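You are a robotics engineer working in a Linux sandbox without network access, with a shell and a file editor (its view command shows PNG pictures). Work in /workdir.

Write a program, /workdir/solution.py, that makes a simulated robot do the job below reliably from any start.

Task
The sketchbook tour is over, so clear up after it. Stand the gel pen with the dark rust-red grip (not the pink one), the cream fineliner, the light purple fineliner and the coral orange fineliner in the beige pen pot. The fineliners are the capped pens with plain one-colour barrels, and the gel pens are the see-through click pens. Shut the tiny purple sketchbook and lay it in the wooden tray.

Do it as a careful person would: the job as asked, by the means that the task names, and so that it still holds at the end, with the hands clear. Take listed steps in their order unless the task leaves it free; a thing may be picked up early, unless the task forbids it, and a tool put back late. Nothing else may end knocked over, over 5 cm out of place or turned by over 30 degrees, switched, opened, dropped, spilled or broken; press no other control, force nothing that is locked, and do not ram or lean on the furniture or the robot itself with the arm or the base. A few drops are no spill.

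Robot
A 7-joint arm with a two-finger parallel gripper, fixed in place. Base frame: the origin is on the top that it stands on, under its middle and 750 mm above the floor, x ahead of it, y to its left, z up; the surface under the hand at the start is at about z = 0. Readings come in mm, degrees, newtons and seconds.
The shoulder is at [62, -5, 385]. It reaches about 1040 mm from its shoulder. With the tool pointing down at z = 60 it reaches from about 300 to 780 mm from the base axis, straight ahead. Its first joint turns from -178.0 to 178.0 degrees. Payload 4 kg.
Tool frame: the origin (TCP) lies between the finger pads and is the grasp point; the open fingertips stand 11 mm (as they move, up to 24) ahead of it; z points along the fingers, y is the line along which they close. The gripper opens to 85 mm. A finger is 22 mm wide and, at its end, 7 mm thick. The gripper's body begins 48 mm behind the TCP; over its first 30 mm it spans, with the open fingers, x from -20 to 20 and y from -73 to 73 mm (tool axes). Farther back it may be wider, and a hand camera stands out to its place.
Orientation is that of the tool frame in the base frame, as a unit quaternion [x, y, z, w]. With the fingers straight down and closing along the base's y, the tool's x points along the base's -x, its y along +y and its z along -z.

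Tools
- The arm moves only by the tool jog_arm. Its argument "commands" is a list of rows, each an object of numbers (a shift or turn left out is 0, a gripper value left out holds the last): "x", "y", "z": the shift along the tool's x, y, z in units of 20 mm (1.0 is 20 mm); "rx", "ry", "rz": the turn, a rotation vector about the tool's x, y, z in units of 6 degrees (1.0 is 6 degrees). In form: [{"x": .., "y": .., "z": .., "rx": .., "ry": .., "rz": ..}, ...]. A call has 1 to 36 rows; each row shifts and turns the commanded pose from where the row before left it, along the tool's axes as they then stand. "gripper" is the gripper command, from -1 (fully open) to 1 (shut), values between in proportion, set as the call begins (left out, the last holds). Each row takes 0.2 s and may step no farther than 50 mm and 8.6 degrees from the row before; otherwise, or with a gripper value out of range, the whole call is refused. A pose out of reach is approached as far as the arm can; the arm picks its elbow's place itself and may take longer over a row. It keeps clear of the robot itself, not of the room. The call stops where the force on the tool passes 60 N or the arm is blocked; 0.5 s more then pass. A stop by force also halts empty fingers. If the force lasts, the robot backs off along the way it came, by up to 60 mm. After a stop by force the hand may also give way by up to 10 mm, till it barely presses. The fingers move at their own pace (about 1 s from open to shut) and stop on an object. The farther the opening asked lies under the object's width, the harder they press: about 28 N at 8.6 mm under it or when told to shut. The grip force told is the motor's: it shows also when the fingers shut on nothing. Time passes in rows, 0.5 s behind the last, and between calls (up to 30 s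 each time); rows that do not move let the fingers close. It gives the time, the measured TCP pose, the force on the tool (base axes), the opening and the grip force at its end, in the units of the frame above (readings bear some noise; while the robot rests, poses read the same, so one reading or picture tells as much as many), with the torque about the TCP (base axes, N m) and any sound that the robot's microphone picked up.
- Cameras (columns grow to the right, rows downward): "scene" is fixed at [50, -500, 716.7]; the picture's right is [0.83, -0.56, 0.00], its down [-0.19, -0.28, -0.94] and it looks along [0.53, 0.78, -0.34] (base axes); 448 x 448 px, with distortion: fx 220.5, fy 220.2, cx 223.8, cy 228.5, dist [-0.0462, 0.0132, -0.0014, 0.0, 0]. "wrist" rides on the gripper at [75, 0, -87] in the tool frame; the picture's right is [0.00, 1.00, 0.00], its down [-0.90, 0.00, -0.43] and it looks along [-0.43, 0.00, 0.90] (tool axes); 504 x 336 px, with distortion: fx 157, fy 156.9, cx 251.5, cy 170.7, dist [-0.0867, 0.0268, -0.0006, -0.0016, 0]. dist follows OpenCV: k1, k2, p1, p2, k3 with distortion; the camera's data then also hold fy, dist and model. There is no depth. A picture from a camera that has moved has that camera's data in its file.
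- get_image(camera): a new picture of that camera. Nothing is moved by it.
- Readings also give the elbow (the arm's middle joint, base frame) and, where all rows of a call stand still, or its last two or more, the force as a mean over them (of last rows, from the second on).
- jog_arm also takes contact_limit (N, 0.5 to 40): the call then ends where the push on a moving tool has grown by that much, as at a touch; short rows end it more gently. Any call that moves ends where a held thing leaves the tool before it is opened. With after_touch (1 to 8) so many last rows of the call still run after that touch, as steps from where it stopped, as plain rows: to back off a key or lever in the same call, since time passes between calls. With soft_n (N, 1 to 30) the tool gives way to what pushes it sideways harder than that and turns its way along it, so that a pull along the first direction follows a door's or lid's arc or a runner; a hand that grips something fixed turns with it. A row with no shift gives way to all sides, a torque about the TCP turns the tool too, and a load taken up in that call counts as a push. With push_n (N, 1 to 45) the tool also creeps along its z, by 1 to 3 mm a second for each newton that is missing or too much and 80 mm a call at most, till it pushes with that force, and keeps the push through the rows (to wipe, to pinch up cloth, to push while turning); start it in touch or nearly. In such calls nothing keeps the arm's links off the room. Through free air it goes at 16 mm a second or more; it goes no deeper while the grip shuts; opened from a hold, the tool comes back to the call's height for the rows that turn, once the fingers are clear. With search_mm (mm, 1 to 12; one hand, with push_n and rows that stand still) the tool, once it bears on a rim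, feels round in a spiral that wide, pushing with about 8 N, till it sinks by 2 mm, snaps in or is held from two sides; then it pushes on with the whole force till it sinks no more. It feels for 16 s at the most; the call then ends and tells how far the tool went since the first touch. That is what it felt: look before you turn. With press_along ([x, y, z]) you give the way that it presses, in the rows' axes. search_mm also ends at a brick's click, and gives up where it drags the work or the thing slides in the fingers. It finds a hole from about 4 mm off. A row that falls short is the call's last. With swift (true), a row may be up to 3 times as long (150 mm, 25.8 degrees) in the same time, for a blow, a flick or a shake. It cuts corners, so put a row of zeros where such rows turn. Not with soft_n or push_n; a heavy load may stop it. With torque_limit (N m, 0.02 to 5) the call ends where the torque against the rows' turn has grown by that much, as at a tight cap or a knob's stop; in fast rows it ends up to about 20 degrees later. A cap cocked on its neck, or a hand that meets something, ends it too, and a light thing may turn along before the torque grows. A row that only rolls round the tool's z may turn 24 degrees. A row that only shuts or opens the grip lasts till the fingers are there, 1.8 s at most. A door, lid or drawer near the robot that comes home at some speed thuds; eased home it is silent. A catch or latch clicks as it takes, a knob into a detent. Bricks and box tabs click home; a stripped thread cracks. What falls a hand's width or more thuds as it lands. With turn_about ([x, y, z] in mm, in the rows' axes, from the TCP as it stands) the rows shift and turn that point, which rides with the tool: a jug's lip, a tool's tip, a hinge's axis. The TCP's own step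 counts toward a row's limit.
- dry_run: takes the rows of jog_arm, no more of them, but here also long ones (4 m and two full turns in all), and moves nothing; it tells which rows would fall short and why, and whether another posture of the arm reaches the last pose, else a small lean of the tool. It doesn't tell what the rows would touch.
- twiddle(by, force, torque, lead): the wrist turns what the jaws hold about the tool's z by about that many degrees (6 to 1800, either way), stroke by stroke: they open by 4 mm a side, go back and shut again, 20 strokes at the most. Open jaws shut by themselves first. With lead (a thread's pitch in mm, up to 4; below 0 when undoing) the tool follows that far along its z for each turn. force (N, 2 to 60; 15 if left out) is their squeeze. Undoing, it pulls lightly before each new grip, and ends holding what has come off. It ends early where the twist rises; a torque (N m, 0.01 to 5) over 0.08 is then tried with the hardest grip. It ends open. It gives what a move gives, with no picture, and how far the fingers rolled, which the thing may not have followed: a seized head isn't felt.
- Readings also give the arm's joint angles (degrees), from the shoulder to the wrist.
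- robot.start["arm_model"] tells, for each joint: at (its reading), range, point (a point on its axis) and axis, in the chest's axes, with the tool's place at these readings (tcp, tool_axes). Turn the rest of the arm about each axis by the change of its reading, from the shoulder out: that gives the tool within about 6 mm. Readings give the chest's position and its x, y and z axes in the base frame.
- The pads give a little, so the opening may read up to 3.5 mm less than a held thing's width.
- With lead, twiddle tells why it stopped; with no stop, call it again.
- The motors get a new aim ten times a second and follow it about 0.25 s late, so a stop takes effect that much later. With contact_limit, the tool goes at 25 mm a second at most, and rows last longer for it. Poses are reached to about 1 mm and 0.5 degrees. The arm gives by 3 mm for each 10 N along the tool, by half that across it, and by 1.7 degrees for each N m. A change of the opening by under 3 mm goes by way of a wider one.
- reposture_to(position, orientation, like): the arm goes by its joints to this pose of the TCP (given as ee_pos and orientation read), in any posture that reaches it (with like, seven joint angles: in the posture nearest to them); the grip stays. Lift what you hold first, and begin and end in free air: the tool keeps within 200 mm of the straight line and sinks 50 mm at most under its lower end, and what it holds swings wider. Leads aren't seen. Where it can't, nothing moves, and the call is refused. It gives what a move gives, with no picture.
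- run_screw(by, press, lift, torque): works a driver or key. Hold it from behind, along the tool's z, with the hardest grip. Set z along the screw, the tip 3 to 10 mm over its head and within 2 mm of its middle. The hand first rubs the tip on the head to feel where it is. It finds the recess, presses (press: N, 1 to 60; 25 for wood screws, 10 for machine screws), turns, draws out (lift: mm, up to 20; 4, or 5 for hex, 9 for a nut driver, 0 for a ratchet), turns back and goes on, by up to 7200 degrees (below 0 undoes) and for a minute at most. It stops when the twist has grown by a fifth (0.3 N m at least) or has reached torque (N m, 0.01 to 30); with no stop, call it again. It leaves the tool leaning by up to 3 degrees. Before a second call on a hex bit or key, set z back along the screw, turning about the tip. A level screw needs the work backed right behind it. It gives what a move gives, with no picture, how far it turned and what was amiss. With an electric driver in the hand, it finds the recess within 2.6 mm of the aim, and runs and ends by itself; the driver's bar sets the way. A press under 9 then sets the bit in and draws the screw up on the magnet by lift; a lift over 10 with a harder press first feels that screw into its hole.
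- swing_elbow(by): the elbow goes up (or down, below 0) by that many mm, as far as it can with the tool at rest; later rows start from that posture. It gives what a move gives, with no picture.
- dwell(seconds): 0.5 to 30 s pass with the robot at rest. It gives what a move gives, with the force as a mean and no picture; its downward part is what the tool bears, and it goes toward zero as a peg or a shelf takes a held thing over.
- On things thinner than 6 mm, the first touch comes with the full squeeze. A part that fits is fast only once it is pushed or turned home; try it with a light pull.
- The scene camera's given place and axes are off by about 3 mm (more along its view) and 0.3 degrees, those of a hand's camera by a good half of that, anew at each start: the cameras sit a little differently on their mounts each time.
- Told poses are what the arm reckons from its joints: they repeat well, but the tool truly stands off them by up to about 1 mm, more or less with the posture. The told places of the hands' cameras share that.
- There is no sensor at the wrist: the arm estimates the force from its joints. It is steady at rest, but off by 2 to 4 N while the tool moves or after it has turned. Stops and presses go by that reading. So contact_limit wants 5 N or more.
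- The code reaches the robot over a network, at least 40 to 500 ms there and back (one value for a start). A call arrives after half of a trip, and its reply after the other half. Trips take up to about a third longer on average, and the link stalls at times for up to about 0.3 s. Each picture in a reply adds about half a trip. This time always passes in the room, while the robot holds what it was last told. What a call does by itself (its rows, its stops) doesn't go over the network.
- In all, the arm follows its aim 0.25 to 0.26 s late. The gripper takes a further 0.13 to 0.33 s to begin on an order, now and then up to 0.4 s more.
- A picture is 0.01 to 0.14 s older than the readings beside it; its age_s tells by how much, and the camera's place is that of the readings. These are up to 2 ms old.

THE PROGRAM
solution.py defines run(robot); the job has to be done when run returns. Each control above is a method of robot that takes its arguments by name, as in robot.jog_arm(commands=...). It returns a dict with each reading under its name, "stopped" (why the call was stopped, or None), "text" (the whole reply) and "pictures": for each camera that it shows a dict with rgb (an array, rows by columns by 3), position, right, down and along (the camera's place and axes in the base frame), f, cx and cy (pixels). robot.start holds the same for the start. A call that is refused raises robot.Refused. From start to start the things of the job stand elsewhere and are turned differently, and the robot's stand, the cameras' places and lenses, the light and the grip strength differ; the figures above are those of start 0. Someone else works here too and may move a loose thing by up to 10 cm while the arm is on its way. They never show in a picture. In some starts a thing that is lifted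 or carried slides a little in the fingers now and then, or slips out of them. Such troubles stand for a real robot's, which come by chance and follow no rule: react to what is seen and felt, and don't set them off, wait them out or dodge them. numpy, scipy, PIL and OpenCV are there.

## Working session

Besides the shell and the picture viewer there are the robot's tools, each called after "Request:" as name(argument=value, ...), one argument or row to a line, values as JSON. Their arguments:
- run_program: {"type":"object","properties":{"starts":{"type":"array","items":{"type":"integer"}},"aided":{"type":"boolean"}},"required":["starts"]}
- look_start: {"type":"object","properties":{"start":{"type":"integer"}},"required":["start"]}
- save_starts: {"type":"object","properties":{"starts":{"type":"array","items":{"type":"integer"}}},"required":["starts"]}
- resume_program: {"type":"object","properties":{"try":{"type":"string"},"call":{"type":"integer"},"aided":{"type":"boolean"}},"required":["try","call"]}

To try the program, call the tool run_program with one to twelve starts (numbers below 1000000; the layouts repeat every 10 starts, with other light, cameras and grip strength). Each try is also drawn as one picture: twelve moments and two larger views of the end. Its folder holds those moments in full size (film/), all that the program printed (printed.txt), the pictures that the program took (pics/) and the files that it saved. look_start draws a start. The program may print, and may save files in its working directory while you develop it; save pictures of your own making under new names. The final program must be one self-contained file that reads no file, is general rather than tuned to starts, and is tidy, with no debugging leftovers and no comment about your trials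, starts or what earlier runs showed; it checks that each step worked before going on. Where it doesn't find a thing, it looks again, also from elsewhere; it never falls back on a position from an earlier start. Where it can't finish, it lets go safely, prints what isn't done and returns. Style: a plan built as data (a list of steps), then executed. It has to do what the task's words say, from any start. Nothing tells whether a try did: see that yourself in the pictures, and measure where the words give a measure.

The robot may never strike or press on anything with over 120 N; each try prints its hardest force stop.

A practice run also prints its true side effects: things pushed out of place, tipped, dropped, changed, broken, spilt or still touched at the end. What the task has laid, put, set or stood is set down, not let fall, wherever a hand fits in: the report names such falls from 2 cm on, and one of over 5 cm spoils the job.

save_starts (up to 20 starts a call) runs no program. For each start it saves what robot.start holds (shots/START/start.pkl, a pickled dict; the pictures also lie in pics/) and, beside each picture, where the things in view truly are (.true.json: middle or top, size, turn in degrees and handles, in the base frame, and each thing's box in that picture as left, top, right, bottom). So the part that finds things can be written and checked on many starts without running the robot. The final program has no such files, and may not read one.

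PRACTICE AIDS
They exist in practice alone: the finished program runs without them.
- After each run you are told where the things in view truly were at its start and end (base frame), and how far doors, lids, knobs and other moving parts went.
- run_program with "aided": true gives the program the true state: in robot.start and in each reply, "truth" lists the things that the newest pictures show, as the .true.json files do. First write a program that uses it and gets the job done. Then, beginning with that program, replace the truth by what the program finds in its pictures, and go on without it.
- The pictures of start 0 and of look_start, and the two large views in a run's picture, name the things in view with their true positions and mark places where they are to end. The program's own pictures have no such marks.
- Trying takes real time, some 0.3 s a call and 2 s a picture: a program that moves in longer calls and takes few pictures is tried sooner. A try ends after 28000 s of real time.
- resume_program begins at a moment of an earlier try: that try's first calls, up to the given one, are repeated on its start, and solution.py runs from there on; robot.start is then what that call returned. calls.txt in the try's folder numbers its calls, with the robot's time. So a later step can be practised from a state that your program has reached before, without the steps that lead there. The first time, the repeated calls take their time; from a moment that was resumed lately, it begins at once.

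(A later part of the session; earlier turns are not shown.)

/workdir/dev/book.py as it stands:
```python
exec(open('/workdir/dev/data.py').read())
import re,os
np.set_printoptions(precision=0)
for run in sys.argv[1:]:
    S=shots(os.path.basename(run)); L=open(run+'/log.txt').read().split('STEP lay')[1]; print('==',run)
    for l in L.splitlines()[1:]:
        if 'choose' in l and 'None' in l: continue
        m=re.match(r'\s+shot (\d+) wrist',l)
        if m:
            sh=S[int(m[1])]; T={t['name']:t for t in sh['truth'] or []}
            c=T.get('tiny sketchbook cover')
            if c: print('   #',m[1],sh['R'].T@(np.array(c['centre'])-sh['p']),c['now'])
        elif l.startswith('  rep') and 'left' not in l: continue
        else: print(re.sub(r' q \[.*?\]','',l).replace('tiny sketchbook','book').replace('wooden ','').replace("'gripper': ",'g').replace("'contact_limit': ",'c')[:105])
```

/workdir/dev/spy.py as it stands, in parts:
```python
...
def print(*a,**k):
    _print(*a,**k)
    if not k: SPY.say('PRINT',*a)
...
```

```bash
cd /workdir; cat src/c_view.py src/d_find.py; cat dev/data.py dev/mont.py
```

```text
# ---------------------------------------------------------------- pictures

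# A colour is soft ranges (none, full, full, none) of hue and saturation in the plane of log(R/G) and
# log(B/G), and of log brightness over the desk's. The blue desk serves as the white balance.
Colour = namedtuple("Colour", "hue saturation brightness")
DESK_TINT = np.array([-0.34, 0.10, 0.0], np.float32)
COLOURS = {
    "desk": Colour((143, 151, 178, 190), (0.10, 0.17, 0.62, 0.80), (-2.0, -1.6, 1.0, 1.5)),
    "cream": Colour((-140, -118, -72, -55), (0.05, 0.10, 0.42, 0.55), (-1.1, -0.7, 1.0, 1.5)),
    "lilac": Colour((85, 108, 141, 151), (0.10, 0.16, 0.48, 0.62), (-0.9, -0.5, 1.0, 1.5)),
    "coral": Colour((-32, -22, -2, 8), (0.12, 0.30, 0.82, 1.00), (-1.0, -0.6, 1.0, 1.5)),
    "rust": Colour((-38, -29, -8, 0), (0.20, 0.50, 1.80, 2.20), (-1.6, -1.2, 0.3, 0.6)),
    "red": Colour((-42, -30, 14, 30), (0.08, 0.30, 1.80, 2.20), (-1.6, -1.2, 1.0, 1.5)),
    "wood": Colour((-84, -74, -48, -38), (0.28, 0.42, 1.10, 1.40), (-1.8, -1.3, 1.0, 1.5)),
    "beige": Colour((-150, -110, -52, -30), (0.01, 0.04, 0.38, 0.50), (-1.3, -0.9, 1.0, 1.5)),
    "plum": Colour((15, 38, 92, 122), (0.08, 0.15, 0.55, 0.75), (-2.8, -2.4, -0.5, -0.2)),
    "white": Colour(None, (-1, 0, 0.11, 0.20), (-0.65, -0.35, 1.5, 2.0)),
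    "dark": Colour(None, (-1, 0, 3.0, 4.0), (-9, -8, -0.5, 0.05)),
}
# Parts of the wrist picture that the hand hides: their left halves, as (column, row).
OPEN_HAND = np.array([[252, 264], [208, 264], [196, 274], [188, 254], [201, 214], [199, 189], [176, 191],
                      [132, 232], [100, 234], [0, 322], [0, 336], [252, 336]])
WORKING_HAND = np.array([[252, 178], [184, 180], [132, 228], [100, 234], [0, 322], [0, 336], [252, 336]])
HAND_WITH_PEN = np.vstack([[[252, 0], [237, 0], [241, 178]], WORKING_HAND[1:]])
HAND_WITH_BOOK = np.vstack([[[252, 155], [205, 155]], WORKING_HAND[1:]])
# Edges of an open finger and of the palm in the tool frame, as (start, end, offset to the free side).
HAND_EDGES = [([7, 42.5, 9.5], [-7, 42.5, 9.5], [0, -0.8, 0]), ([-9.5, 42.5, 4], [-9.5, 42.5, -22], [0, -0.8, 0]),
              ([9.7, 43, 9.5], [9.7, 47, 9.5], [0.7, 0, 0.4]), ([7.5, 10.5, -48], [7.5, 14.5, -48], [0.4, 0, 0.4])]


class View:
    """A picture with its camera."""

    def __init__(self, picture, correction=0.0, hidden=None):
        self.rgb = picture["rgb"].astype(np.float32)
        self.eye = np.array(picture["position"], float) + correction
        self.axes = np.array([picture["right"], picture["down"], picture["along"]], float)
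        self.focal = np.array([picture["f"], picture.get("fy", picture["f"])], float)
        self.middle = np.array([picture["cx"], picture["cy"]], float)
        self.lens = np.array(picture.get("dist", np.zeros(5)), float)
        self.seen = np.ones(self.rgb.shape[:2], np.float32)
        if hidden is not None:
            for outline in (hidden, hidden * [-1, 1] + [self.rgb.shape[1] - 1, 0]):
                cv2.fillPoly(self.seen, [outline.astype(np.int32)], 0)
        unclipped = np.interp(cv2.GaussianBlur(self.rgb, (0, 0), 0.6), [0, 245, 255], [10, 255, 295])
        red, green, blue = np.moveaxis(np.log(unclipped).astype(np.float32), -1, 0)
        self.tone = np.dstack([red - green, blue - green, np.max([red, green, blue], axis=0)])
        bluish = np.all((self.tone > [-0.7, 0.0, 4.0]) & (self.tone < [-0.2, 0.3, 9.0]), axis=-1)
        self.tone -= np.median(self.tone[bluish], axis=0) - DESK_TINT if bluish.sum() > 500 else [0, 0, 5.0]
        self.maps = {}

    def shows(self, name):
        """How much each pixel is of the named colour, from 0 to 1; "not ..." gives the opposite."""
        if name not in self.maps:
            colour = COLOURS[name.removeprefix("not ")]
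            warm, cool, brightness = np.moveaxis(self.tone, -1, 0)
            share = (np.interp(np.hypot(warm, cool), colour.saturation, [0, 1, 1, 0])
                     * np.interp(brightness, colour.brightness, [0, 1, 1, 0]))
            if colour.hue:
                hue = (np.degrees(np.arctan2(cool, warm)) - colour.hue[0]) % 360 + colour.hue[0]
                share *= np.interp(hue, colour.hue, [0, 1, 1, 0])
            self.maps[name] = ((1 - share if name.startswith("not ") else share) * self.seen).astype(np.float32)
        return self.maps[name]

    def clutter(self):
        """Where something lies on the desk: other colours, and the desk's own where it is lighter than round about."""
        grey = self.rgb.mean(axis=2).astype(np.uint8)
        return np.maximum(self.shows("not desk"), grey > 1.25 * cv2.medianBlur(grey, 41)).astype(np.float32)

    def project(self, points):
        """Pixels (column, row) of points; those behind the camera fall far outside the picture."""
        local = (np.asarray(points, float) - self.eye) @ self.axes.T
        depth = np.maximum(local[..., 2], 1e-3)
        x, y = np.clip(local[..., 0] / depth, -5, 5), np.clip(local[..., 1] / depth, -5, 5)
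        k1, k2, p1, p2, k3 = self.lens
        r2 = x * x + y * y
        gain = 1 + r2 * (k1 + r2 * (k2 + r2 * k3))
        bent = np.stack([x * gain + 2 * p1 * x * y + p2 * (r2 + 2 * x * x),
                         y * gain + p1 * (r2 + 2 * y * y) + 2 * p2 * x * y], -1)
        return bent * self.focal + self.middle

    def sample(self, image, points):
        """An image's values where the points (an array of rows of points) appear; 0 outside it."""
        pixels = self.project(points).astype(np.float32)
        return cv2.remap(image, pixels[..., 0], pixels[..., 1], cv2.INTER_LINEAR)

    def share(self, colour, points, least_in_view=1 / 3):
        """For each row of points, the colour's share of those in view; it falls where too few of them are."""
        seen = self.sample(self.seen, points).mean(axis=1)
        return self.sample(self.shows(colour), points).mean(axis=1) / np.maximum(seen, least_in_view)

    def stripe(self, points, aside):
        """How much a line of points stands out from what lies to both sides of it."""
        left, middle, right = self.sample(self.tone, np.array([points - aside, points, points + aside]))
        return float(np.linalg.norm((middle - np.median([left, middle, right], axis=0)) * [1, 1, 0.5], axis=1).mean())

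    def ground(self, mask, z):
        """The points at height z, within the arm's surroundings, that the mask's pixels show."""
        pixels = np.argwhere(mask)[:, None, ::-1].astype(float)
        if not len(pixels):
            return np.zeros((0, 3))
        matrix = np.array([[self.focal[0], 0, self.middle[0]], [0, self.focal[1], self.middle[1]], [0, 0, 1]])
        rays = np.c_[cv2.undistortPoints(pixels, matrix, self.lens)[:, 0], np.ones(len(pixels))] @ self.axes
        rays = rays[rays[:, 2] < -0.05]
        points = self.eye + rays * ((z - self.eye[2]) / rays[:, 2:])
        return points[np.hypot(points[:, 0], points[:, 1]) < 1400]


def lattice(xs, ys, z):
    return np.array([[x, y, z] for x in xs for y in ys], float)


def ring(radius, z, count=24):
    return radius * heading(np.arange(count) * 360 / count) + z * UP


def placed(points, places):
    """A thing's own points for each of its places (x, y, azimuth)."""
    places = np.atleast_2d(places)
    along, across = heading(places[:, 2])[:, None], heading(places[:, 2] + 90)[:, None]
    return (places * [1, 1, 0])[:, None] + points[:, :1] * along + points[:, 1:2] * across + points[:, 2:] * UP


def climb(score, start, steps, rounds=5):
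    """Pattern search for the highest score; score takes rows of parameters."""
    moves = np.array(list(product(*[(0, -1, 1) if step else (0,) for step in steps]))) * steps
    best, top = np.array(start, float), 0.0
    for scale in 0.5 ** np.arange(rounds):
        for _ in range(12):
            scores = score(best + scale * moves)
            best, top = best + scale * moves[scores.argmax()], float(scores.max())
            if scores.argmax() == 0:
                break
    return best, top


def straddle(edges, count=10):
    """Points on the one and on the other side of straight edges, each given as (start, end, offset)."""
    return [np.vstack([np.linspace(start, end, count) + side * np.array(offset) for start, end, offset in edges])
            for side in (-1, 1)]


def mount_error(shots):
    """Where the wrist camera truly sits, less where it is told to (tool axes), from the open hand's outline.

    shots: (picture, pose) pairs, taken with the fingers fully open.
    """
    sides = [np.vstack([points, points * [1, -1, 1]]) for points in straddle(HAND_EDGES)]
    views = [(View(picture), pose) for picture, pose in shots]

    def contrast(errors):
        total = 0.0
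        for view, pose in views:
            dark, light = (view.sample(view.rgb, (points - errors[:, None]) @ pose.axes.T + pose.position)
                           for points in sides)
            total = total + (light - dark).mean(axis=(1, 2))
        return total

    starts = np.array(list(product((-2.0, 0.0, 2.0), repeat=3)))
    return climb(contrast, starts[contrast(starts).argmax()], [1, 1, 1])[0]


# ---------------------------------------------------------------- finding things

class Sighting(namedtuple("Sighting", "score centre azimuth cover", defaults=[0.0])):
    """Where a thing was seen. The centre lies on what the thing rests on."""

    def at(self, points):
        """Where points of the thing's own frame are."""
        return self.centre + np.asarray(points, float) @ turn("z", self.azimuth).T


NOTHING = Sighting(0.0, np.zeros(3), 0.0)
CELL = 8.0
GRID = np.dstack(np.meshgrid(np.arange(-1200, 1200, CELL), np.arange(-1200, 1200, CELL), [0.0]))


def seeds(view, colour, z, spacing, allowed, most=400):
    """Places, some spacing apart, where the colour shows most."""
    points = view.ground(view.shows(colour) > 0.25, z)
    points = points[allowed(points)][:30000]
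    if not len(points):
        return points
    points = points[np.argsort(-view.sample(cv2.blur(view.shows(colour), (3, 3)), points[None])[0])]
    first = np.unique(np.round(points[:, :2] / spacing), axis=0, return_index=True)[1]
    return points[np.sort(first)][:most]


class Pattern:
    """A thing that is known by patches of colour: pairs of a colour and points in the thing's own frame."""
    look_height = 200.0
    sure = 0.6
    least_in_view = 1.0

    def __init__(self, name, patches, spacing, azimuths):
        self.name, self.patches, self.spacing, self.azimuths = name, patches, spacing, azimuths

    def score(self, view, places):
        shares = [view.share(colour, placed(points, places), self.least_in_view) for colour, points in self.patches]
        return np.prod(np.array(shares) * 0.98 + 0.02, axis=0) ** (2 / len(shares))

    def find(self, view, allowed):
        colour, points = self.patches[0]
        key = points.mean(axis=0)
        spots = seeds(view, colour, key[2], self.spacing, allowed)
        if not len(spots):
            return NOTHING
        places = np.array([np.c_[(spots - key[0] * heading(azimuth))[:, :2], np.full(len(spots), azimuth)]
                           for azimuth in self.azimuths])
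        scores = np.array([self.score(view, row) for row in places]).ravel()
        steps = [self.spacing, self.spacing, 4 if len(self.azimuths) > 1 else 0]
        place, score = max((climb(lambda rows: self.score(view, rows), start, steps)
                            for start in places.reshape(-1, 3)[np.argsort(-scores)[:4]]), key=lambda fit: fit[1])
        return Sighting(score, at_height(place, 0), place[2])


class Pen(Pattern):
    """A pen that lies on the desk. Its own x runs along it, from its middle to the end that goes in first.

    marks: (colour, from, to) along it; trace: the colour that shows its line; steps: where its colour changes.
    """
    sure = 0.8
    radius = 5.0

    def __init__(self, name, length, marks, trace, steps, opening, overhangs, flip_cost):
        self.length, self.trace = length, trace
        self.opening, self.overhangs, self.flip_cost = opening, overhangs, flip_cost
        key, z = marks[0][0], self.radius
        patches = [(colour, lattice(np.linspace(first, last, 10), (-1.5, 0, 1.5), z)) for colour, first, last in marks]
        span = np.concatenate([np.linspace(first, last, 8) for colour, first, last in marks if colour == key])
        patches += [("not " + key, lattice(span, [side], z)) for side in (-9, 9)]
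        super().__init__(name, patches, 5.0, np.arange(0, 360, 6.0))
        self.steps = straddle([([x, -2, z], [x, 2, z], [1.5, 0, 0]) for x in steps], 4)
        self.plain = all(colour == key for colour, _, _ in marks)
        self.body = np.vstack([lattice(np.linspace(first, last, 10), [0], z)
                               for colour, first, last in marks if not colour.startswith("not ")])

    def find(self, view, allowed):
        found = super().find(view, allowed)
        return self.refine(view, found) if found.score > 0.3 else found

    def refine(self, view, found):
        """Centres the sighting on the pen's colour across it, and on its steps of colour along it."""
        along, across = np.arange(4 - self.length / 2, self.length / 2 - 3), np.arange(-9, 9.1, 0.5)
        place = np.r_[found.centre[:2], found.azimuth]
        for _ in range(2):
            points = placed(lattice(along, across, self.radius), place).reshape(len(along), -1, 3)
            share = view.sample(view.shows(self.trace), points)
            width = share.sum(axis=1) / 2
            good = width > 4
            if good.sum() < 30:
                return found
            if self.plain:
                good &= width < np.median(width[good]) + 1.2
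            slope, offset = np.polyfit(along[good], (share @ across / 2)[good] / width[good], 1)
            place += np.r_[offset * heading(place[2] + 90)[:2], np.degrees(np.arctan(slope))]
        places = place + np.arange(-10, 10.5, 0.5)[:, None] * heading(place[2])
        one, other = (placed(points, places) for points in self.steps)
        contrast = np.sqrt(np.linalg.norm(view.sample(view.rgb, one) - view.sample(view.rgb, other), axis=-1))
        place = places[(contrast * (view.sample(view.seen, one) * view.sample(view.seen, other) > 0.99)).sum(1).argmax()]
        cap_behind = self.plain and width[:32].mean() > width[-32:].mean()
        return Sighting(found.score, at_height(place, 0), place[2] + 180 * cap_behind)

    def stands_in(self, pot, view):
        return self.standing(pot, view) > 0.55

    def standing(self, pot, view):
        """How well the view shows this pen sticking out of the pot, from 0 to 1."""
        feet, props = (np.array(points) for points in zip(*product(ring(27, POT.floor, 16), ring(29, POT.height, 60))))
        ways = (props - feet) / np.linalg.norm(props - feet, axis=1, keepdims=True)
        heights = np.linspace(100 if self.plain else self.length - 18, self.length - 4, 8)
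        points = pot.centre + feet[:, None] + heights[:, None] * ways[:, None]
        aside = np.cross(ways, points[:, -1] - view.eye)
        aside = (2 * aside / np.linalg.norm(aside, axis=1, keepdims=True))[:, None]
        return float(view.sample(view.shows(self.trace), np.hstack([points - aside, points + aside])).mean(axis=1).max())


def fineliner(name, colour):
    cuts = np.linspace(-73, 73, 4)
    return Pen(name, 150.0, [(colour, first, last) for first, last in zip(cuts, cuts[1:])], colour, (-75, 75),
               opening=17.0, overhangs={30: 0, 22: 8, 15: 15, 38: 10, 46: 30}, flip_cost=60)


def gel_pen(name, colour):
    """Known by its rubber grip, its see-through barrel and its button."""
    return Pen(name, 142.0, [(colour, 22, 60), ("not red", -42, -16), ("red", -69, -52)], "red", (-71, -49, 63),
               opening=21.0, overhangs={28: 0, 34: 5, 40: 30}, flip_cost=150)


class Tray(Pattern):
    look_height = 290.0
    least_in_view = 0.6
    half = np.array([100.0, 55.0])
    floor = 5.0
    rim = 18.0
    trace = "wood"

    def __init__(self):
        def border(x, y):
            return np.vstack([lattice(np.linspace(-x, x, 14), (-y, y), self.rim),
                              lattice((-x, x), np.linspace(-y, y, 10), self.rim)])

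        self.body = lattice(np.linspace(-85, 85, 9), np.linspace(-40, 40, 5), self.floor)
        super().__init__("wooden tray",
                         [("wood", self.body),
                          ("wood", np.vstack([border(*self.half - gap) for gap in (2, 6)])),
                          ("not wood", np.vstack([border(*self.half + gap) for gap in (3, 8, 16)]))],
                         12.0, np.arange(0, 180, 10.0))

    def holds(self, found, point, margin=0.0):
        return bool(np.all(np.abs((point - found.centre) @ turn("z", found.azimuth))[:2] < self.half - margin))


class LampFoot(Pattern):
    sure = 0.7

    def __init__(self):
        super().__init__("lamp", [("white", np.vstack([ring(25, 15), ring(50, 15)])), ("white", ring(68, 15)),
                                  ("desk", ring(92, 8, 30)[:17])], 25.0, np.arange(0, 360, 30.0))


class Pot:
    name = "pen pot"
    look_height = 265.0
    sure = 0.64
    radius = 39.0
    height = 88.0
    floor = 7.0
    trace = "not desk"
    body = np.vstack([ring(30, z) for z in (20, 35, 50)])

    def outline(self, view, places, gap):
        """Points that lie by the gap outside the pot's silhouette: on the rim, the foot and both flanks."""
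        around, feet = ring(1.0, 0.0, 36), (places * [1, 1, 0])[:, None]
        to_eye = (view.eye - feet) * [1, 1, 0]
        on_rim = (to_eye * around).sum(axis=-1, keepdims=True) < self.radius
        grazing = np.arccos(self.radius / np.maximum(np.linalg.norm(to_eye, axis=-1), self.radius))
        flanks = heading(np.degrees(np.arctan2(to_eye[..., 1], to_eye[..., 0]) + grazing * np.tile([-1, 1], 6)))
        return feet + np.hstack([(self.radius + gap) * around + on_rim * self.height * UP,
                                 (self.radius + gap) * flanks + np.linspace(20, 80, 12)[:, None] * UP])

    def stands_free(self, view, places):
        return np.sqrt(view.share("desk", self.outline(view, places, 6)))

    def score(self, view, places):
        share = view.share
        hollow = placed(np.vstack([ring(10, self.height, 6), ring(22, self.height, 12)]), places)
        rim = share("beige", placed(ring(35.5, self.height), places))
        shade = np.minimum(1, 0.1 + 3 * share("dark", hollow))
        wall = np.minimum(1, share("not desk", self.outline(view, places, -4)) / 0.75)  # Its foot mirrors the desk.
        return np.sqrt(rim * shade) * share("not desk", hollow) * wall * self.stands_free(view, places)

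    def rim_fit(self, view, places):
        """High where the light rim stands out from the wall inside it, and the pot from the desk round it."""
        def step(one, other, channel, low, high):
            seen = view.sample(view.seen, one) * view.sample(view.seen, other) > 0.99
            rise = (view.sample(view.tone, one) - view.sample(view.tone, other))[..., channel]
            return (np.clip(rise, low, high) * seen).mean(axis=1)

        inner, top, outer = (placed(ring(radius, self.height, 72), places) for radius in (32.5, 37, 41.5))
        return (step(top, inner, 2, -0.1, 0.3) + step(top, outer, 2, -0.1, 0.2)
                + step(self.outline(view, places, -1.5), self.outline(view, places, 1.5), 0, 0, 0.4))

    def find(self, view, allowed):
        covered = view.sample(1 - view.shows("desk"), GRID + self.height * UP) > 0.5
        places = GRID[covered][allowed(GRID[covered])][:30000]
        if not len(places):
            return NOTHING
        place, score = climb(lambda rows: self.score(view, rows), places[self.score(view, places).argmax()], [4, 4, 0])
        score *= self.stands_free(view, place[None])[0]
        near = place + lattice(range(-5, 6), range(-5, 6), 0)
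        place = climb(lambda rows: self.rim_fit(view, rows), near[self.rim_fit(view, near).argmax()], [0.5, 0.5, 0])[0]
        return Sighting(score, at_height(place, 0), 0.0)


class Book:
    """The sketchbook. Its own x runs from the spine to the fore-edge; cover is the angle that it is open by."""
    name = "tiny sketchbook"
    look_height = 175.0
    sure = 0.78
    half = np.array([19.0, 26.5])
    thickness = 10.0
    cover_width = 35.0
    charm_azimuth = -126.0
    hinge = np.array([-16.0, 0.0, 5.0])
    patch = np.arange(-70.0, 70.0)
    trace = "not desk"
    body = lattice(np.linspace(-13, 13, 4), np.linspace(-20, 20, 6), thickness)

    @staticmethod
    def is_shut(found):
        return found.cover < 15

    def cover_point(self, angle, out, side=0.0, over=0.0):
        """A point of the cover, so far out from the hinge and so far over its outer face."""
        return self.hinge + turn("y", -angle) @ [out, side, self.thickness - self.hinge[2] + over]

    def draw(self, view, origin, fit):
        """The plum and the white that the book would show on the level patch round the origin."""
        x, y = self.half
        corners = np.array([[-1, -1], [1, -1], [1, 1], [-1, 1]])
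        back = np.c_[corners * self.half, np.full(4, 1.0)]
        page = np.c_[corners * [16.5, 24.0], np.full(4, self.thickness - 1)]
        cover = np.array([self.cover_point(fit[3], u * x - self.hinge[0], v * y) for u, v in corners])
        points = placed(np.vstack([back, page, cover]), fit[:3])[0] + (origin[2] - self.thickness) * UP
        points = view.eye + (points - view.eye) * ((origin[2] - view.eye[2]) / (points[:, 2:] - view.eye[2]))
        cells = np.round(((points - origin)[:, :2] - self.patch[0] + 1 / 3) * 3 * 16).astype(np.int32)
        drawing = np.zeros((3 * len(self.patch), 3 * len(self.patch), 2), np.uint8)
        for polygon, paint in ((cv2.convexHull(cells[:8]), (255, 0)), (cells[4:8], (0, 255)), (cells[8:], (255, 0))):
            cv2.fillConvexPoly(drawing, polygon, paint, shift=4)
        return cv2.resize(drawing, None, fx=1 / 3, fy=1 / 3, interpolation=cv2.INTER_AREA) / np.float32(255)

    def find(self, view, allowed, level=0.0):
        plum = cv2.morphologyEx((view.shows("plum") > 0.4).astype(np.uint8), cv2.MORPH_OPEN, np.ones((2, 2), np.uint8))
        labels, count = ndimage.label(plum, np.ones((3, 3)))
        sizes = ndimage.sum(view.shows("plum"), labels, np.arange(1, count + 1))
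        blobs = (view.ground(labels == index + 1, level + self.thickness) for index in np.argsort(-sizes)[:25])
        middles = [blob.mean(axis=0) for blob in blobs if len(blob) > 5 and allowed(blob).mean() > 0.5]
        return max((self.fit(view, middle) for middle in middles[:3]), key=lambda found: found.score, default=NOTHING)

    def fit(self, view, origin):
        cells = origin + np.dstack(np.meshgrid(self.patch, self.patch, [0.0]))
        shown = np.dstack([view.sample(view.shows(colour), cells) for colour in ("plum", "white")])
        plum = ndimage.binary_opening(shown[..., 0] > 0.3, iterations=2)
        plum = ndimage.binary_propagation(plum & (np.linalg.norm(cells - origin, axis=-1) < 12), mask=plum)
        if not plum.any():
            return NOTHING
        off_cover = ndimage.distance_transform_edt(~plum)
        book = ndimage.binary_propagation(off_cover < 4, mask=(off_cover < 4) | (shown[..., 1] > 0.3) & (off_cover < 38))
        shown = cv2.GaussianBlur(shown * np.dstack([ndimage.binary_dilation(book, iterations=5), book]), (0, 0), 2)
        seen = view.sample(view.seen, cells)[..., None]

        def overlap(fit):
            drawn = cv2.GaussianBlur(seen * self.draw(view, origin, np.r_[fit[:3], np.clip(fit[3], 0, 180)]), (0, 0), 2)
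            common = (drawn * shown).sum()
            return common / (((drawn - shown) ** 2).sum() + common + 1)

        starts = []
        for azimuth, cover in product(range(0, 360, 20), (0, 60, 115, 170)):
            weights = self.draw(view, origin, np.r_[origin[:2], azimuth, cover])[..., :1] + 1e-9
            drift = (cells * weights).sum(axis=(0, 1)) / weights.sum() - origin
            starts.append(np.r_[(origin - drift)[:2], azimuth, cover])
        starts.sort(key=overlap, reverse=True)
        chosen = starts[:3] + [next(start for start in starts[3:] if start[3] == cover) for cover in (0, 115)]
        best = min((minimize(lambda fit: -overlap(fit), start, method="Nelder-Mead",
                             options={"initial_simplex": start + np.vstack([np.zeros(4), np.diag([5, 5, 10, 20])]),
                                      "xatol": 0.2, "fatol": 1e-3}) for start in chosen), key=lambda result: result.fun)
        return Sighting(-best.fun, at_height(best.x, origin[2] - self.thickness), best.x[2],
                        float(np.clip(best.x[3], 0, 180)))


GEL_PEN = gel_pen("rust-red gel pen", "rust")
CREAM_PEN = fineliner("cream fineliner", "cream")
PURPLE_PEN = fineliner("light purple fineliner", "lilac")
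CORAL_PEN = fineliner("coral fineliner", "coral")
POT, TRAY, BOOK, LAMP = Pot(), Tray(), Book(), LampFoot()


import pickle,glob,json,sys,time
for _f in sorted(glob.glob('/workdir/src/*.py')): exec(compile(open(_f).read(),_f,'exec'))
np.set_printoptions(precision=2,suppress=True,linewidth=200)
def W(s):
    if s%10==0: return (lambda x,y,z=0:np.array([x,y,z],float)),0
    if s%10==5: return (lambda x,y,z=0:np.array([x-100,y,z],float)),0
    return (lambda x,y,z=0:turn('z',-135)@np.array([x-1200.5,y-.3,z])),-135
POTS={0:(409,75),1:(584,598),2:(520,629),3:(507,578),4:(475,511),5:(402,5),6:(530,387),7:(563,550),8:(679,716),9:(330,414)}
TRAYS={0:(897,31,-15),1:(295,268,-97),2:(373,355,66),3:(318,349,-53),4:(251,254,99),5:(823,-76,-29),6:(299,405,-115),7:(216,287,-73),8:(357,315,-136),9:(160,288,-165)}
TP={'rust':((730,280),308,132),'cream':((487,272),237,142),'purple':((515,268),226,142),'coral':((497,234),45,145)}
def shots(run): return pickle.load(open(f'/workdir/runs/{run}/shots.pkl','rb'))
def ortho(v,s,c,size,res=1,z=5,img=None):
    f,a=W(s); X,Y=np.meshgrid(np.arange(-size[0]/2,size[0]/2,res),np.arange(size[1]/2,-size[1]/2,-res))
    P=f(*c,z)+X[...,None]*heading(a)+Y[...,None]*heading(a+90)
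    return v.sample(v.rgb if img is None else img,P)
def sheet(ims,cols,name='/workdir/v/a.png'):
    ims=[np.clip(i,0,255).astype(np.uint8) for i in ims]
    ims=[np.dstack([i]*3) if i.ndim==2 else i for i in ims]
    while len(ims)%cols: ims.append(ims[0]*0)
    cv2.imwrite(name,np.vstack([np.hstack(ims[i:i+cols]) for i in range(0,len(ims),cols)])[...,::-1])
def deskfn(s):
    f,a=W(s); o=f(0,0)
    def al(P):
        x=(P-o)@heading(a); y=(P-o)@heading(a+90); return (x>-150)&(x<1400)&(y>-140)&(y<660)
    return al
PENS={'rust':GEL_PEN,'cream':CREAM_PEN,'purple':PURPLE_PEN,'coral':CORAL_PEN}
def penerr(s,k,r):
    f,a=W(s); c,az,L=TP[k]; d=r.centre-f(*c); m=360
    return np.array([r.score,d@heading(az+a),d@heading(az+a+90),(r.azimuth-az-a+m/2)%m-m/2])
def mk(sh,e=np.zeros(3)): return View(sh['pic'],sh['R']@e if sh['cam']=='wrist' else 0,None if sh['cam']!='wrist' else OPEN_HAND if sh['w']>84 else HAND_WITH_PEN if 5<sh['w']<15.5 else WORKING_HAND)
try: E=pickle.load(open('/workdir/dev/E.pkl','rb'))
except Exception: pass
def strip(v,c,az,img=None,L=90,Wd=16,z=4.8,res=.33):
    al,ac=np.arange(-L,L,res),np.arange(-Wd,Wd,res)
    P=placed(lattice(al,ac,z),np.r_[c[:2],az]).reshape(len(al),-1,3).transpose(1,0,2).copy()
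    return v.sample(v.rgb if img is None else img,P)
import pickle,cv2,numpy as np,sys
S=pickle.load(open(sys.argv[1]+'/shots.pkl','rb'))
idx=eval(sys.argv[2]); cols=int(sys.argv[3]) if len(sys.argv)>3 else 3; sc=float(sys.argv[4]) if len(sys.argv)>4 else 1
ims=[]
for i in idx:
    if i>=len(S): break
    im=S[i]['pic']['rgb']
    if im.shape[0]!=336: im=np.pad(cv2.resize(im,(336,336)),((0,0),(0,168),(0,0)))
    im=cv2.resize(im,None,fx=sc,fy=sc,interpolation=cv2.INTER_CUBIC); cv2.putText(im,str(i),(5,20),0,.7,(255,255,0),2); ims.append(im)
while len(ims)%cols: ims.append(ims[0]*0)
cv2.imwrite(sys.argv[5] if len(sys.argv)>5 else 'v/a.png',np.vstack([np.hstack(ims[i:i+cols]) for i in range(0,len(ims),cols)])[...,::-1]); print(len(S))
```

```bash
cd /workdir; for s in 100 105 109; do python dev/book.py runs/010_start$s | head -50 | cut -c1-100; done
```

```text
== runs/010_start100
    find book 0.96 [583.6 204.4   0. ] az 180.4 c 0 1.4s
    choose cost 102 (np.float64(38.0), 15) [  4.  54.   0.  90. -25.  38. 107.] 0.1s
    find book 0.94 [583.3 204.8   0. ] az 180.0 c 0 1.3s
  jog {g-0.13} 273.3 [584.3, 115.4, 81.4] F [0.8, 0.3, 0.6] w 48.5  
  jog  274.5 [582.9, 199.1, 68.4] F [1.1, 0.8, 1.1] w 48.5  
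    stays book True 0.0s
  jog  275.8 [583.6, 199.2, 44.3] F [0.2, 0.3, 1.0] w 48.5  
  jog {c6.0} 278.8 [583.5, 199.3, 23.3] F [-0.2, 0.4, 0.7] w 48.5 stopped in row 11: the force on th
  jog  279.6 [583.8, 199.3, 24.2] F [0.3, 0.5, -0.4] w 48.5  
  jog {g0.21} 281.6 [584.0, 199.2, 24.9] F [0.6, 0.2, 1.6] w 37.6  
  jog  282.6 [583.2, 198.7, 38.5] F [0.3, 1.0, -2.1] w 37.6  
  jog  283.9 [583.3, 198.7, 98.5] F [0.3, 0.3, -0.6] w 37.6  
    find tray 0.98 [897.1  31.3   0. ] az 165.0 c 0 0.2s
  jog  294.4 [851.8, 43.2, 77.7] F [0.4, -0.3, -1.4] w 37.3  
    stays tray True 0.0s
  jog  296.1 [858.9, 33.3, 48.4] F [2.0, 0.5, -1.4] w 37.3  
  jog {c6.0} 299.2 [849.9, 45.3, 30.0] F [-1.3, -1.9, 4.6] w 37.3  
  jog {g-0.13} 300.5 [849.4, 46.1, 28.2] F [-0.9, 1.2, 4.6] w 48.8  
  jog  302.1 [848.5, 46.1, 95.3] F [-1.2, -0.2, -0.6] w 48.5  
  jog {g-1.0} 303.6 [848.8, 46.2, 95.7] F [-1.5, -0.5, -0.2] w 85.1  
    find book 0.95 [853.7  44.6   5. ] az 254.9 c 0 1.5s
    find tray 0.85 [896.5  31.8   0. ] az 165.5 c 0 0.2s
STEP press its cover home
    find book 0.95 [853.5  44.3   5. ] az 254.9 c 0 1.7s
    find book 0.93 [853.5  44.2   5. ] az 254.4 c 0 0.7s
  jog {g1.0} 320.8 [758.1, 70.0, 87.8] F [-1.2, 0.1, 0.3] w 0.0  
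  jog  322.4 [857.4, 52.9, 94.1] F [-1.5, -0.2, 0.9] w 0.0  
    stays book False 0.0s
  jog  324.2 [758.1, 70.8, 87.0] F [0.4, 0.6, 1.4] w 0.0  
  jog {g-1.0} 326.2 [758.7, 71.3, 86.7] F [-0.5, 0.3, 0.5] w 85.1  
    find book 0.95 [853.6  44.5   5. ] az 255.0 c 0 1.1s
    find book 0.93 [853.6  44.1   5. ] az 255.1 c 0 0.9s
  jog {g1.0} 337.7 [758.2, 69.9, 87.7] F [-0.1, 0.2, 0.7] w 0.0  
  jog  339.1 [857.3, 52.4, 93.5] F [-1.5, -0.3, 1.8] w 0.0  
    stays book False 0.0s
  jog  341.0 [758.8, 69.7, 88.3] F [-0.5, 0.3, 0.1] w 0.0  
  jog {g-1.0} 343.2 [758.6, 69.4, 87.5] F [-0.1, -0.1, 0.5] w 85.1  
    find book 0.95 [853.7  44.4   5. ] az 254.5 c 0 1.6s
    find book 0.92 [853.5  44.3   5. ] az 254.8 c 0 0.8s
  jog {g1.0} 354.8 [758.5, 71.1, 87.5] F [-0.1, -1.0, -0.4] w 0.0  
  jog  356.3 [856.8, 52.3, 93.9] F [-2.1, -0.3, -0.6] w 0.0  
    stays book False 0.0s
  jog  358.0 [758.6, 69.8, 87.4] F [-0.5, 1.1, 1.9] w 0.0  
  jog {g-1.0} 360.1 [759.0, 69.6, 87.3] F [-0.8, 0.4, 0.8] w 84.8  
    find book 0.95 [853.8  44.2   5. ] az 254.9 c 0 1.1s
    find book 0.93 [853.5  44.2   5. ] az 254.9 c 0 0.7s
  jog {g1.0} 371.1 [758.6, 70.2, 87.4] F [-0.3, 0.3, 0.7] w 0.0  
  jog  372.5 [856.7, 52.8, 93.7] F [-1.5, 0.9, 1.1] w 0.0  
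    stays book False 0.0s
== runs/010_start105
    find book 0.96 [482.6 206.8   0. ] az 179.4 c 0 0.9s
    choose cost 42 (np.float64(38.0), 0) [ 18.  44.   0. 107.  -0.  29.  71.] 0.0s
    find book 0.96 [482.3 206.9   0. ] az 180.1 c 0 1.2s
  jog {g-0.13} 267.6 [482.0, 142.0, 101.9] F [0.3, 0.7, -0.3] w 48.5  
  jog  268.9 [481.9, 206.8, 66.0] F [0.9, -0.8, -0.6] w 48.5  
    stays book True 0.0s
  jog  270.0 [482.9, 207.5, 42.3] F [0.9, -0.3, 0.0] w 48.5  
  jog {c6.0} 273.0 [481.7, 206.4, 21.3] F [-1.2, 1.2, -0.2] w 48.5 stopped in row 12: the force on t
  jog  273.9 [481.8, 206.3, 22.2] F [-2.2, 0.2, -0.5] w 48.5  
  jog {g0.21} 275.2 [481.7, 206.7, 23.0] F [-0.5, 0.6, 1.4] w 37.7  
  jog  276.3 [481.3, 206.2, 37.3] F [-0.4, 0.7, -0.8] w 37.7  
  jog  277.6 [481.5, 205.9, 97.8] F [0.4, -0.9, 0.0] w 37.7  
    find tray 0.94 [821.5 -74.3   0. ] az 150.5 c 0 0.2s
  jog  286.8 [784.3, -54.1, 73.1] F [-1.1, 1.8, -1.3] w 36.6  
    stays tray True 0.0s
  jog  288.4 [790.4, -66.5, 48.0] F [-1.9, 0.9, 0.1] w 36.6  
  jog {c6.0} 291.7 [785.3, -53.7, 30.4] F [0.2, -1.0, 0.6] w 36.6 stopped in row 12: the force on th
  jog {g-0.13} 293.0 [785.4, -54.8, 29.6] F [-0.3, -0.6, -1.2] w 48.1  
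  jog  294.7 [785.7, -55.0, 99.3] F [0.9, -0.5, -1.4] w 48.1  
  jog {g-1.0} 296.2 [785.9, -54.7, 99.6] F [0.9, -0.3, -0.3] w 85.1  
    find book 0.93 [786.6 -53.4   5. ] az 240.3 c 0 0.9s
    find tray 0.84 [825.9 -75.4   0. ] az 151.0 c 0 0.2s
STEP press its cover home
    find book 0.93 [786.4 -53.8   5. ] az 239.5 c 0 0.9s
    find book 0.91 [786.8 -54.4   5. ] az 240.6 c 0 0.9s
  jog {g1.0} 313.1 [701.5, -3.4, 87.8] F [1.0, -0.3, -0.4] w 0.0  
  jog  314.8 [792.9, -46.9, 93.7] F [0.3, 0.3, -0.1] w 0.0  
    stays book False 0.0s
  jog  316.6 [700.5, -5.9, 88.4] F [0.7, -0.1, -1.7] w 0.0  
  jog {g-1.0} 318.9 [700.3, -6.0, 88.8] F [0.1, -0.3, -1.4] w 85.1  
    find book 0.93 [786.7 -53.3   5. ] az 240.3 c 0 0.9s
    find book 0.92 [786.8 -54.6   5. ] az 241.0 c 0 0.9s
  jog {g1.0} 333.0 [700.7, -4.0, 88.0] F [1.2, -0.6, -0.6] w 0.0  
  jog  334.5 [793.1, -47.7, 92.9] F [1.8, -1.4, -0.2] w 0.0  
    stays book False 0.0s
  jog  336.3 [700.3, -8.1, 88.3] F [2.5, -0.5, 0.1] w 0.0  
  jog {g-1.0} 338.6 [700.5, -7.7, 87.8] F [1.3, -0.5, -0.5] w 85.1  
    find book 0.93 [786.6 -53.9   5. ] az 240.3 c 0 0.8s
    find book 0.91 [786.6 -54.5   5. ] az 241.8 c 0 0.8s
  jog {g1.0} 352.4 [700.3, -5.0, 87.6] F [2.2, -0.5, -0.3] w 0.0  
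  jog  353.9 [793.1, -46.4, 93.0] F [0.3, -0.6, -0.5] w 0.0  
    stays book False 0.0s
  jog  355.7 [699.3, -8.1, 88.1] F [0.5, -1.4, -0.4] w 0.0  
  jog {g-1.0} 358.0 [699.6, -8.2, 88.0] F [0.8, -1.1, -1.0] w 85.1  
    find book 0.93 [786.6 -53.7   5. ] az 241.3 c 0 0.8s
    find book 0.91 [786.6 -54.6   5. ] az 240.2 c 0 0.8s
  jog {g1.0} 371.5 [700.2, -6.5, 87.8] F [2.1, -0.8, -0.4] w 0.0  
  jog  373.0 [792.3, -47.6, 93.2] F [2.2, -0.5, -0.4] w 0.0  
    stays book False 0.0s
== runs/010_start109
    find book 0.95 [580.9 291.3   0. ] az 45.8 c 0 1.4s
    choose cost 0 (np.float64(38.0), 0) [ 35.  56.   0.  76.   0.  48. -79.] 0.0s
    find book 0.95 [579.8 290.1   0. ] az 45.7 c 0 1.4s
  jog {g-0.13} 269.2 [534.2, 336.7, 101.6] F [1.6, -0.3, 0.0] w 48.0  
  jog  270.5 [580.3, 290.7, 66.9] F [0.8, -0.3, 0.8] w 48.0  
    stays book True 0.0s
  jog  271.7 [579.9, 289.8, 41.3] F [0.5, 0.1, 1.0] w 48.0  
  jog {c6.0} 274.7 [579.2, 289.7, 21.9] F [0.5, -1.1, 2.0] w 48.0 stopped in row 11: the force on th
  jog  275.6 [579.3, 289.7, 22.5] F [0.7, -1.0, 1.2] w 48.0  
  jog {g0.21} 277.1 [579.4, 289.9, 23.2] F [0.0, -0.8, 3.3] w 37.6  
  jog  278.2 [579.4, 289.7, 37.7] F [0.4, -0.3, 0.2] w 37.6  
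  jog  279.6 [578.9, 289.3, 97.4] F [0.6, 0.5, -0.2] w 37.2  
    find tray 0.96 [159.5 286.6   0. ] az 14.8 c 0 0.2s
  jog  287.6 [160.3, 286.6, 72.2] F [0.9, -0.7, 1.0] w 36.8  
    stays tray True 0.0s
  jog  289.2 [172.6, 281.4, 48.3] F [0.0, 0.5, 0.5] w 36.8  
  jog {c6.0} 292.3 [159.7, 287.1, 29.5] F [-0.5, 0.1, 0.6] w 36.8 stopped in row 12: the force on th
  jog {g-0.13} 293.6 [160.3, 286.0, 29.4] F [-0.6, -0.6, -0.4] w 48.0  
  jog  295.3 [160.3, 285.5, 99.4] F [1.4, -2.0, -0.3] w 48.0  
  jog {g-1.0} 296.8 [160.3, 285.5, 99.1] F [1.1, -2.1, -0.3] w 85.2  
    find book 0.93 [159.1 288.    5. ] az 104.0 c 0 0.9s
    find tray 0.82 [159.4 288.1   0. ] az 14.5 c 0 0.2s
STEP press its cover home
    find book 0.92 [158.9 287.8   5. ] az 104.1 c 0 0.8s
    find book 0.91 [159.2 287.1   5. ] az 104.6 c 0 0.9s
  jog {g1.0} 319.6 [254.5, 311.1, 87.4] F [-4.2, 4.4, -7.9] w 0.0  
  jog  321.1 [159.8, 277.6, 94.8] F [-3.0, 3.8, -7.1] w 0.0  
    stays book False 0.0s
  jog  323.1 [254.9, 312.8, 86.7] F [-4.4, 4.7, -7.9] w 0.0  
  jog {g-1.0} 325.1 [254.7, 313.1, 87.0] F [-4.6, 4.4, -8.0] w 85.2  
    find book 0.92 [159.  287.7   5. ] az 104.1 c 0 0.8s
    find book 0.90 [159.2 286.6   5. ] az 104.6 c 0 0.8s
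  jog {g1.0} 335.2 [254.7, 311.5, 87.7] F [-3.4, 4.0, -7.4] w 0.0  
  jog  336.7 [159.0, 276.8, 93.6] F [-3.7, 4.2, -9.1] w 0.0  
    stays book False 0.0s
  jog  338.7 [255.7, 311.8, 87.6] F [-4.7, 3.5, -9.1] w 0.0  
  jog {g-1.0} 340.8 [255.4, 312.0, 87.9] F [-4.3, 3.5, -9.0] w 85.2  
    find book 0.92 [158.9 287.8   5. ] az 104.0 c 0 0.8s
    find book 0.90 [158.8 287.2   5. ] az 104.7 c 0 0.9s
  jog {g1.0} 350.2 [255.0, 311.7, 87.8] F [-2.7, 5.6, -8.5] w 0.0  
  jog  351.6 [159.0, 277.3, 93.5] F [-3.8, 4.4, -8.5] w 0.0  
    stays book False 0.0s
  jog  353.6 [254.6, 312.8, 87.5] F [-4.1, 4.7, -7.7] w 0.0  
  jog {g-1.0} 355.6 [254.5, 312.7, 87.3] F [-3.8, 4.6, -7.9] w 84.8  
    find book 0.92 [158.8 288.    5. ] az 104.1 c 0 0.7s
    find book 0.90 [159.4 286.6   5. ] az 104.5 c 0 0.8s
  jog {g1.0} 365.8 [254.4, 312.1, 87.5] F [-3.5, 2.8, -9.0] w 0.0  
  jog  367.2 [159.7, 276.6, 93.7] F [-3.4, 5.2, -8.1] w 0.0  
    stays book False 0.0s
```

```bash
cd /workdir; sed -n '/STEP shut/,/STEP lay/p' runs/010_start101/log.txt | sed 's/ q \[.*\]//' | cut -c1-130; ls runs/010_start102; 
```

```text
STEP shut the sketchbook
    choose cost 10 None [ 34.  53.   0.  84.   0.  43. -50.] 0.0s
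  rep  252.9 [477.7, 434.8, 124.2] F [-0.7, -0.8, -0.2] w 85.3  
  rep  256.1 [515.9, 308.3, 96.9] F [-0.1, -1.0, -0.5] w 85.3  
  shot 29 wrist
    find tiny sketchbook 0.97 [579.4 289.4   0. ] az 45.9 c 115 1.4s
    choose cost 0 None [ 35.  55.   0.  77.   0.  49. -79.] 0.0s
  rep  260.4 [533.5, 334.4, 111.7] F [-0.3, -0.4, -0.4] w 85.3  
  shot 30 wrist
    find tiny sketchbook 0.98 [579.4 288.9   0. ] az 45.1 c 115 1.4s
  jog {'gripper': 1.0} 264.4 [533.4, 334.3, 111.5] F [-0.2, -0.7, -0.3] w 0.0  
  jog  265.8 [541.5, 252.0, 86.7] F [0.3, 0.9, 0.1] w 0.0  
  shot 31 wrist
    stays tiny sketchbook True 0.0s
  jog {'contact_limit': 6.0} 270.0 [542.6, 250.8, 50.7] F [-0.8, -1.2, -1.1] w 0.0  
  jog {'contact_limit': 8} 275.9 [580.4, 289.9, 41.8] F [0.5, 0.4, 1.4] w 0.0  
  jog {'contact_limit': 6.0} 277.9 [578.2, 287.1, 29.6] F [1.0, 0.6, -0.5] w 0.0  
  jog  279.7 [577.9, 287.4, 100.3] F [0.0, 0.2, -1.6] w 0.0  
  jog {'gripper': -1.0} 281.9 [577.4, 287.0, 99.4] F [0.7, -0.5, -1.9] w 85.3  
    choose cost 10 None [ 34.  53.   0.  84.   0.  43. -50.] 0.0s
  rep  284.1 [516.3, 307.2, 97.7] F [2.3, -0.1, -1.9] w 85.3  
  shot 32 wrist
    find tiny sketchbook 0.98 [609.8 320.4   0. ] az 45.9 c 103 1.4s
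PRINT Setback in 'shut the sketchbook': the cover is still open
  jog  287.4 [516.0, 306.9, 169.1] F [0.8, -0.1, -2.2] w 85.3  
  jog {'gripper': -1.0} 288.4 [516.0, 306.9, 169.0] F [1.1, -0.4, -2.0] w 85.3  
    choose cost 10 None [ 35.  57.   0.  74.   0.  49. -49.] 0.0s
  rep  289.9 [545.9, 336.9, 96.7] F [1.3, -0.4, -0.8] w 85.3  
  shot 33 wrist
    find tiny sketchbook 0.97 [609.8 320.3   0. ] az 44.9 c 102 1.3s
    choose cost 0 None [ 36.  60.   0.  65.   0.  56. -81.] 0.0s
  rep  294.2 [564.3, 366.2, 111.3] F [0.3, 0.0, -0.5] w 85.3  
  shot 34 wrist
    find tiny sketchbook 0.97 [610.  320.6   0. ] az 46.0 c 102 0.9s
  jog {'gripper': 1.0} 297.7 [564.4, 366.1, 111.5] F [0.4, -0.3, 0.0] w 0.0  
  jog  299.3 [578.0, 287.7, 86.7] F [0.9, -0.3, -1.4] w 0.0  
  shot 35 wrist
    stays tiny sketchbook True 0.0s
  jog {'contact_limit': 6.0} 303.2 [579.1, 289.6, 51.1] F [-0.6, 0.1, 1.0] w 0.0  
  jog {'contact_limit': 8} 308.4 [609.8, 320.2, 42.4] F [-0.4, -0.6, 1.7] w 0.0  
  jog {'contact_limit': 6.0} 310.6 [609.5, 319.8, 33.9] F [0.8, 0.7, 0.5] w 0.0 stopped in row 6: the force on the tool changed by
  jog  312.4 [609.8, 319.7, 103.8] F [2.2, 2.0, -3.0] w 0.0  
  jog {'gripper': -1.0} 314.6 [609.9, 319.7, 103.4] F [1.7, 1.8, -2.8] w 85.3  
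    choose cost 10 None [ 35.  57.   0.  74.   0.  49. -49.] 0.0s
  rep  316.8 [546.4, 337.6, 96.5] F [1.6, 1.6, -1.6] w 85.3  
  shot 36 wrist
    find tiny sketchbook 0.96 [610.5 321.6   0. ] az 45.8 c 0 1.2s
STEP lay the sketchbook in the tray
calls.txt
film
film.png
log.txt
pics
printed.txt
shots.pkl
solution.py
```

```bash
cd /workdir; cat dev/exp2.py; cat dev/sub.py; python - <<'E'
import json,glob
f=sorted(glob.glob('shots/0/pics/*.true.json'))
for x in f[:2]:
    d=json.load(open(x))
    d=d if isinstance(d,list) else d.get('things',d)
    for t in d:
        print({k:v for k,v in t.items() if k!='box'})
    break
E
python dev/mont.py runs/010_start102 "[29,30,31,33,34,35]" 3 1
```

```text
def run(robot):
    global SPY
    st=dict(robot.jog_arm(commands=[{}]))
    st['pictures']={c:robot.get_image(camera=c)['pictures'][c] for c in('scene','wrist')}
    st['arm_model']=robot.start.get('arm_model',MODEL)
    class R:
        start=st
        def __getattr__(s,n): return getattr(robot,n)
    SPY=Spy(R()); job=Job(SPY); arm,eyes=job.arm,job.eyes
    def cover():
        r=robot.get_image(camera='wrist'); c=[t for t in r['truth'] if t['name']=='tiny sketchbook cover']
        return f"{c[0]['now']:.0f}deg z{(arm.pose.axes.T@(np.array(c[0]['centre'])-arm.pose.position))[2]:.0f} w{arm.opening}" if c else '-'
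    eyes.locate(POT); eyes.note_pens(0); eyes.locate(BOOK)
    for cross,clear,under in VARIANTS:
        out=[cross,clear,under]
        try:
            job.shut_book()
            o=job.approach(BOOK,lambda f,v:[o for o in book_grasps(f,v,{0:0}) if (o.detail[0]<45)==cross],48 if cross else 63)
            (g,),(w,_)=o.poses,o.detail
            arm.move(raised(g,20)); arm.feel(raised(g,-8)); out.append(arm.pose.position[2])
            arm.shift((clear+fingertip_reach(w-1)-fingertip_reach(w+10))*UP); arm.grip(max(0,w-under)); p=arm.pose
            out+=[p.position[2],arm.state['wrist_force'][2],cover()]
            arm.shift(15*UP,8); arm.shift(25*UP); out.append(cover())
            for k in range(3): arm.shift([60,0,0]); arm.shift([-60,0,0])
            robot.dwell(seconds=8); arm.shift([0,0,0]); out.append(cover())
            arm.feel(raised(p,-3)); arm.grip(w+10); arm.shift(70*UP); arm.grip(85)
        except Setback as e:
            out.append(str(e)); job.recover()
        print(*out,sep=' | ')
    SPY.save()
def sub(f,a,b):
    s=open(f).read(); assert s.count(a)==1,(f,a,s.count(a)); open(f,'w').write(s.replace(a,b))
{'name': 'gel pen', 'centre': [730.0, 280.0, 6.0], 'size': [14.0, 11.0, 132.0], 'yaw': 38.0, 'tilt': 90, 'foot_top_z': [0.0, 12.0]}
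{'name': 'pen pot', 'centre': [409.0, 75.0, 44.0], 'size': [78.0, 78.0, 88.0], 'yaw': 96.0, 'tilt': 0, 'foot_top_z': [0.0, 88.0]}
{'name': 'fineliner pen', 'centre': [487.0, 272.0, 5.0], 'size': [9.0, 9.0, 142.0], 'yaw': -33.0, 'tilt': 90, 'foot_top_z': [0.0, 10.0]}
{'name': 'fineliner pen', 'centre': [515.0, 268.0, 5.0], 'size': [9.0, 9.0, 142.0], 'yaw': -44.0, 'tilt': 90, 'foot_top_z': [0.0, 10.0]}
{'name': 'fineliner pen', 'centre': [497.0, 234.0, 5.0], 'size': [9.0, 9.0, 145.0], 'yaw': 135.0, 'tilt': 90, 'foot_top_z': [0.0, 10.0]}
{'name': 'tiny sketchbook cover', 'centre': [613.0, 205.0, 18.0], 'handles': [[620.0, 205.0, 34.0]], 'moves': 'turns', 'axis': [-0.02, 1.0, 0.0], 'pivot': [602.0, 205.0, 5.0], 'now': 115.0, 'shut_open': [0.0, 180.0]}
{'name': 'tiny sketchbook', 'centre': [586.0, 205.0, 3.0], 'size': [38.0, 53.0, 6.0], 'yaw': 1.0, 'tilt': 0, 'foot_top_z': [0.0, 6.0]}
{'name': 'wooden display tray', 'centre': [897.0, 31.0, 9.0], 'size': [200.0, 110.0, 18.0], 'yaw': -15.0, 'tilt': 0, 'foot_top_z': [0.0, 18.0]}
{'name': 'lamp arm', 'centre': [481.0, 518.0, 428.0], 'handles': [[478.0, 468.0, 453.0]], 'moves': 'turns', 'axis': [-1.0, 0.0, 0.0], 'pivot': [485.0, 635.0, 335.0], 'now': -0.0, 'shut_open': [0.0, 50.0]}
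{'name': 'pen cap', 'centre': [456.0, 225.0, 6.0], 'size': [11.0, 11.0, 37.0], 'yaw': -33.0, 'tilt': 90, 'foot_top_z': [0.0, 11.0]}
{'name': 'pen cap', 'centre': [475.0, 228.0, 6.0], 'size': [10.0, 12.0, 37.0], 'yaw': -44.0, 'tilt': 90, 'foot_top_z': [0.0, 12.0]}
{'name': 'pen cap', 'centre': [516.0, 233.0, 6.0], 'size': [10.0, 12.0, 37.0], 'yaw': -60.0, 'tilt': 90, 'foot_top_z': [0.0, 12.0]}
{'name': 'fineliner pen', 'centre': [562.0, 259.0, 5.0], 'size': [9.0, 9.0, 136.0], 'yaw': -60.0, 'tilt': 90, 'foot_top_z': [0.0, 10.0]}
{'name': 'fourteenth tiny sketchbook leaf', 'centre': [586.0, 205.0, 9.0], 'handles': [[573.0, 204.0, 9.0]], 'moves': 'turns', 'axis': [-0.02, 1.0, 0.0], 'pivot': [602.0, 205.0, 5.0], 'now': -0.0, 'shut_open': [0.0, 180.0]}
{'name': 'watercolour card', 'centre': [300.0, 170.0, 0.0], 'size': [105.0, 74.0, 0.0], 'yaw': -5.0, 'tilt': 0, 'foot_top_z': [0.0, 1.0]}
{'name': 'lamp cord', 'centre': [376.0, 470.0, 11.0], 'corners': [[335.0, 677.0, 100.0], [335.0, 677.0, 100.0], [377.0, 285.0, 3.0], [440.0, 279.0, 3.0]], 'top_z': 119.0}
54
```

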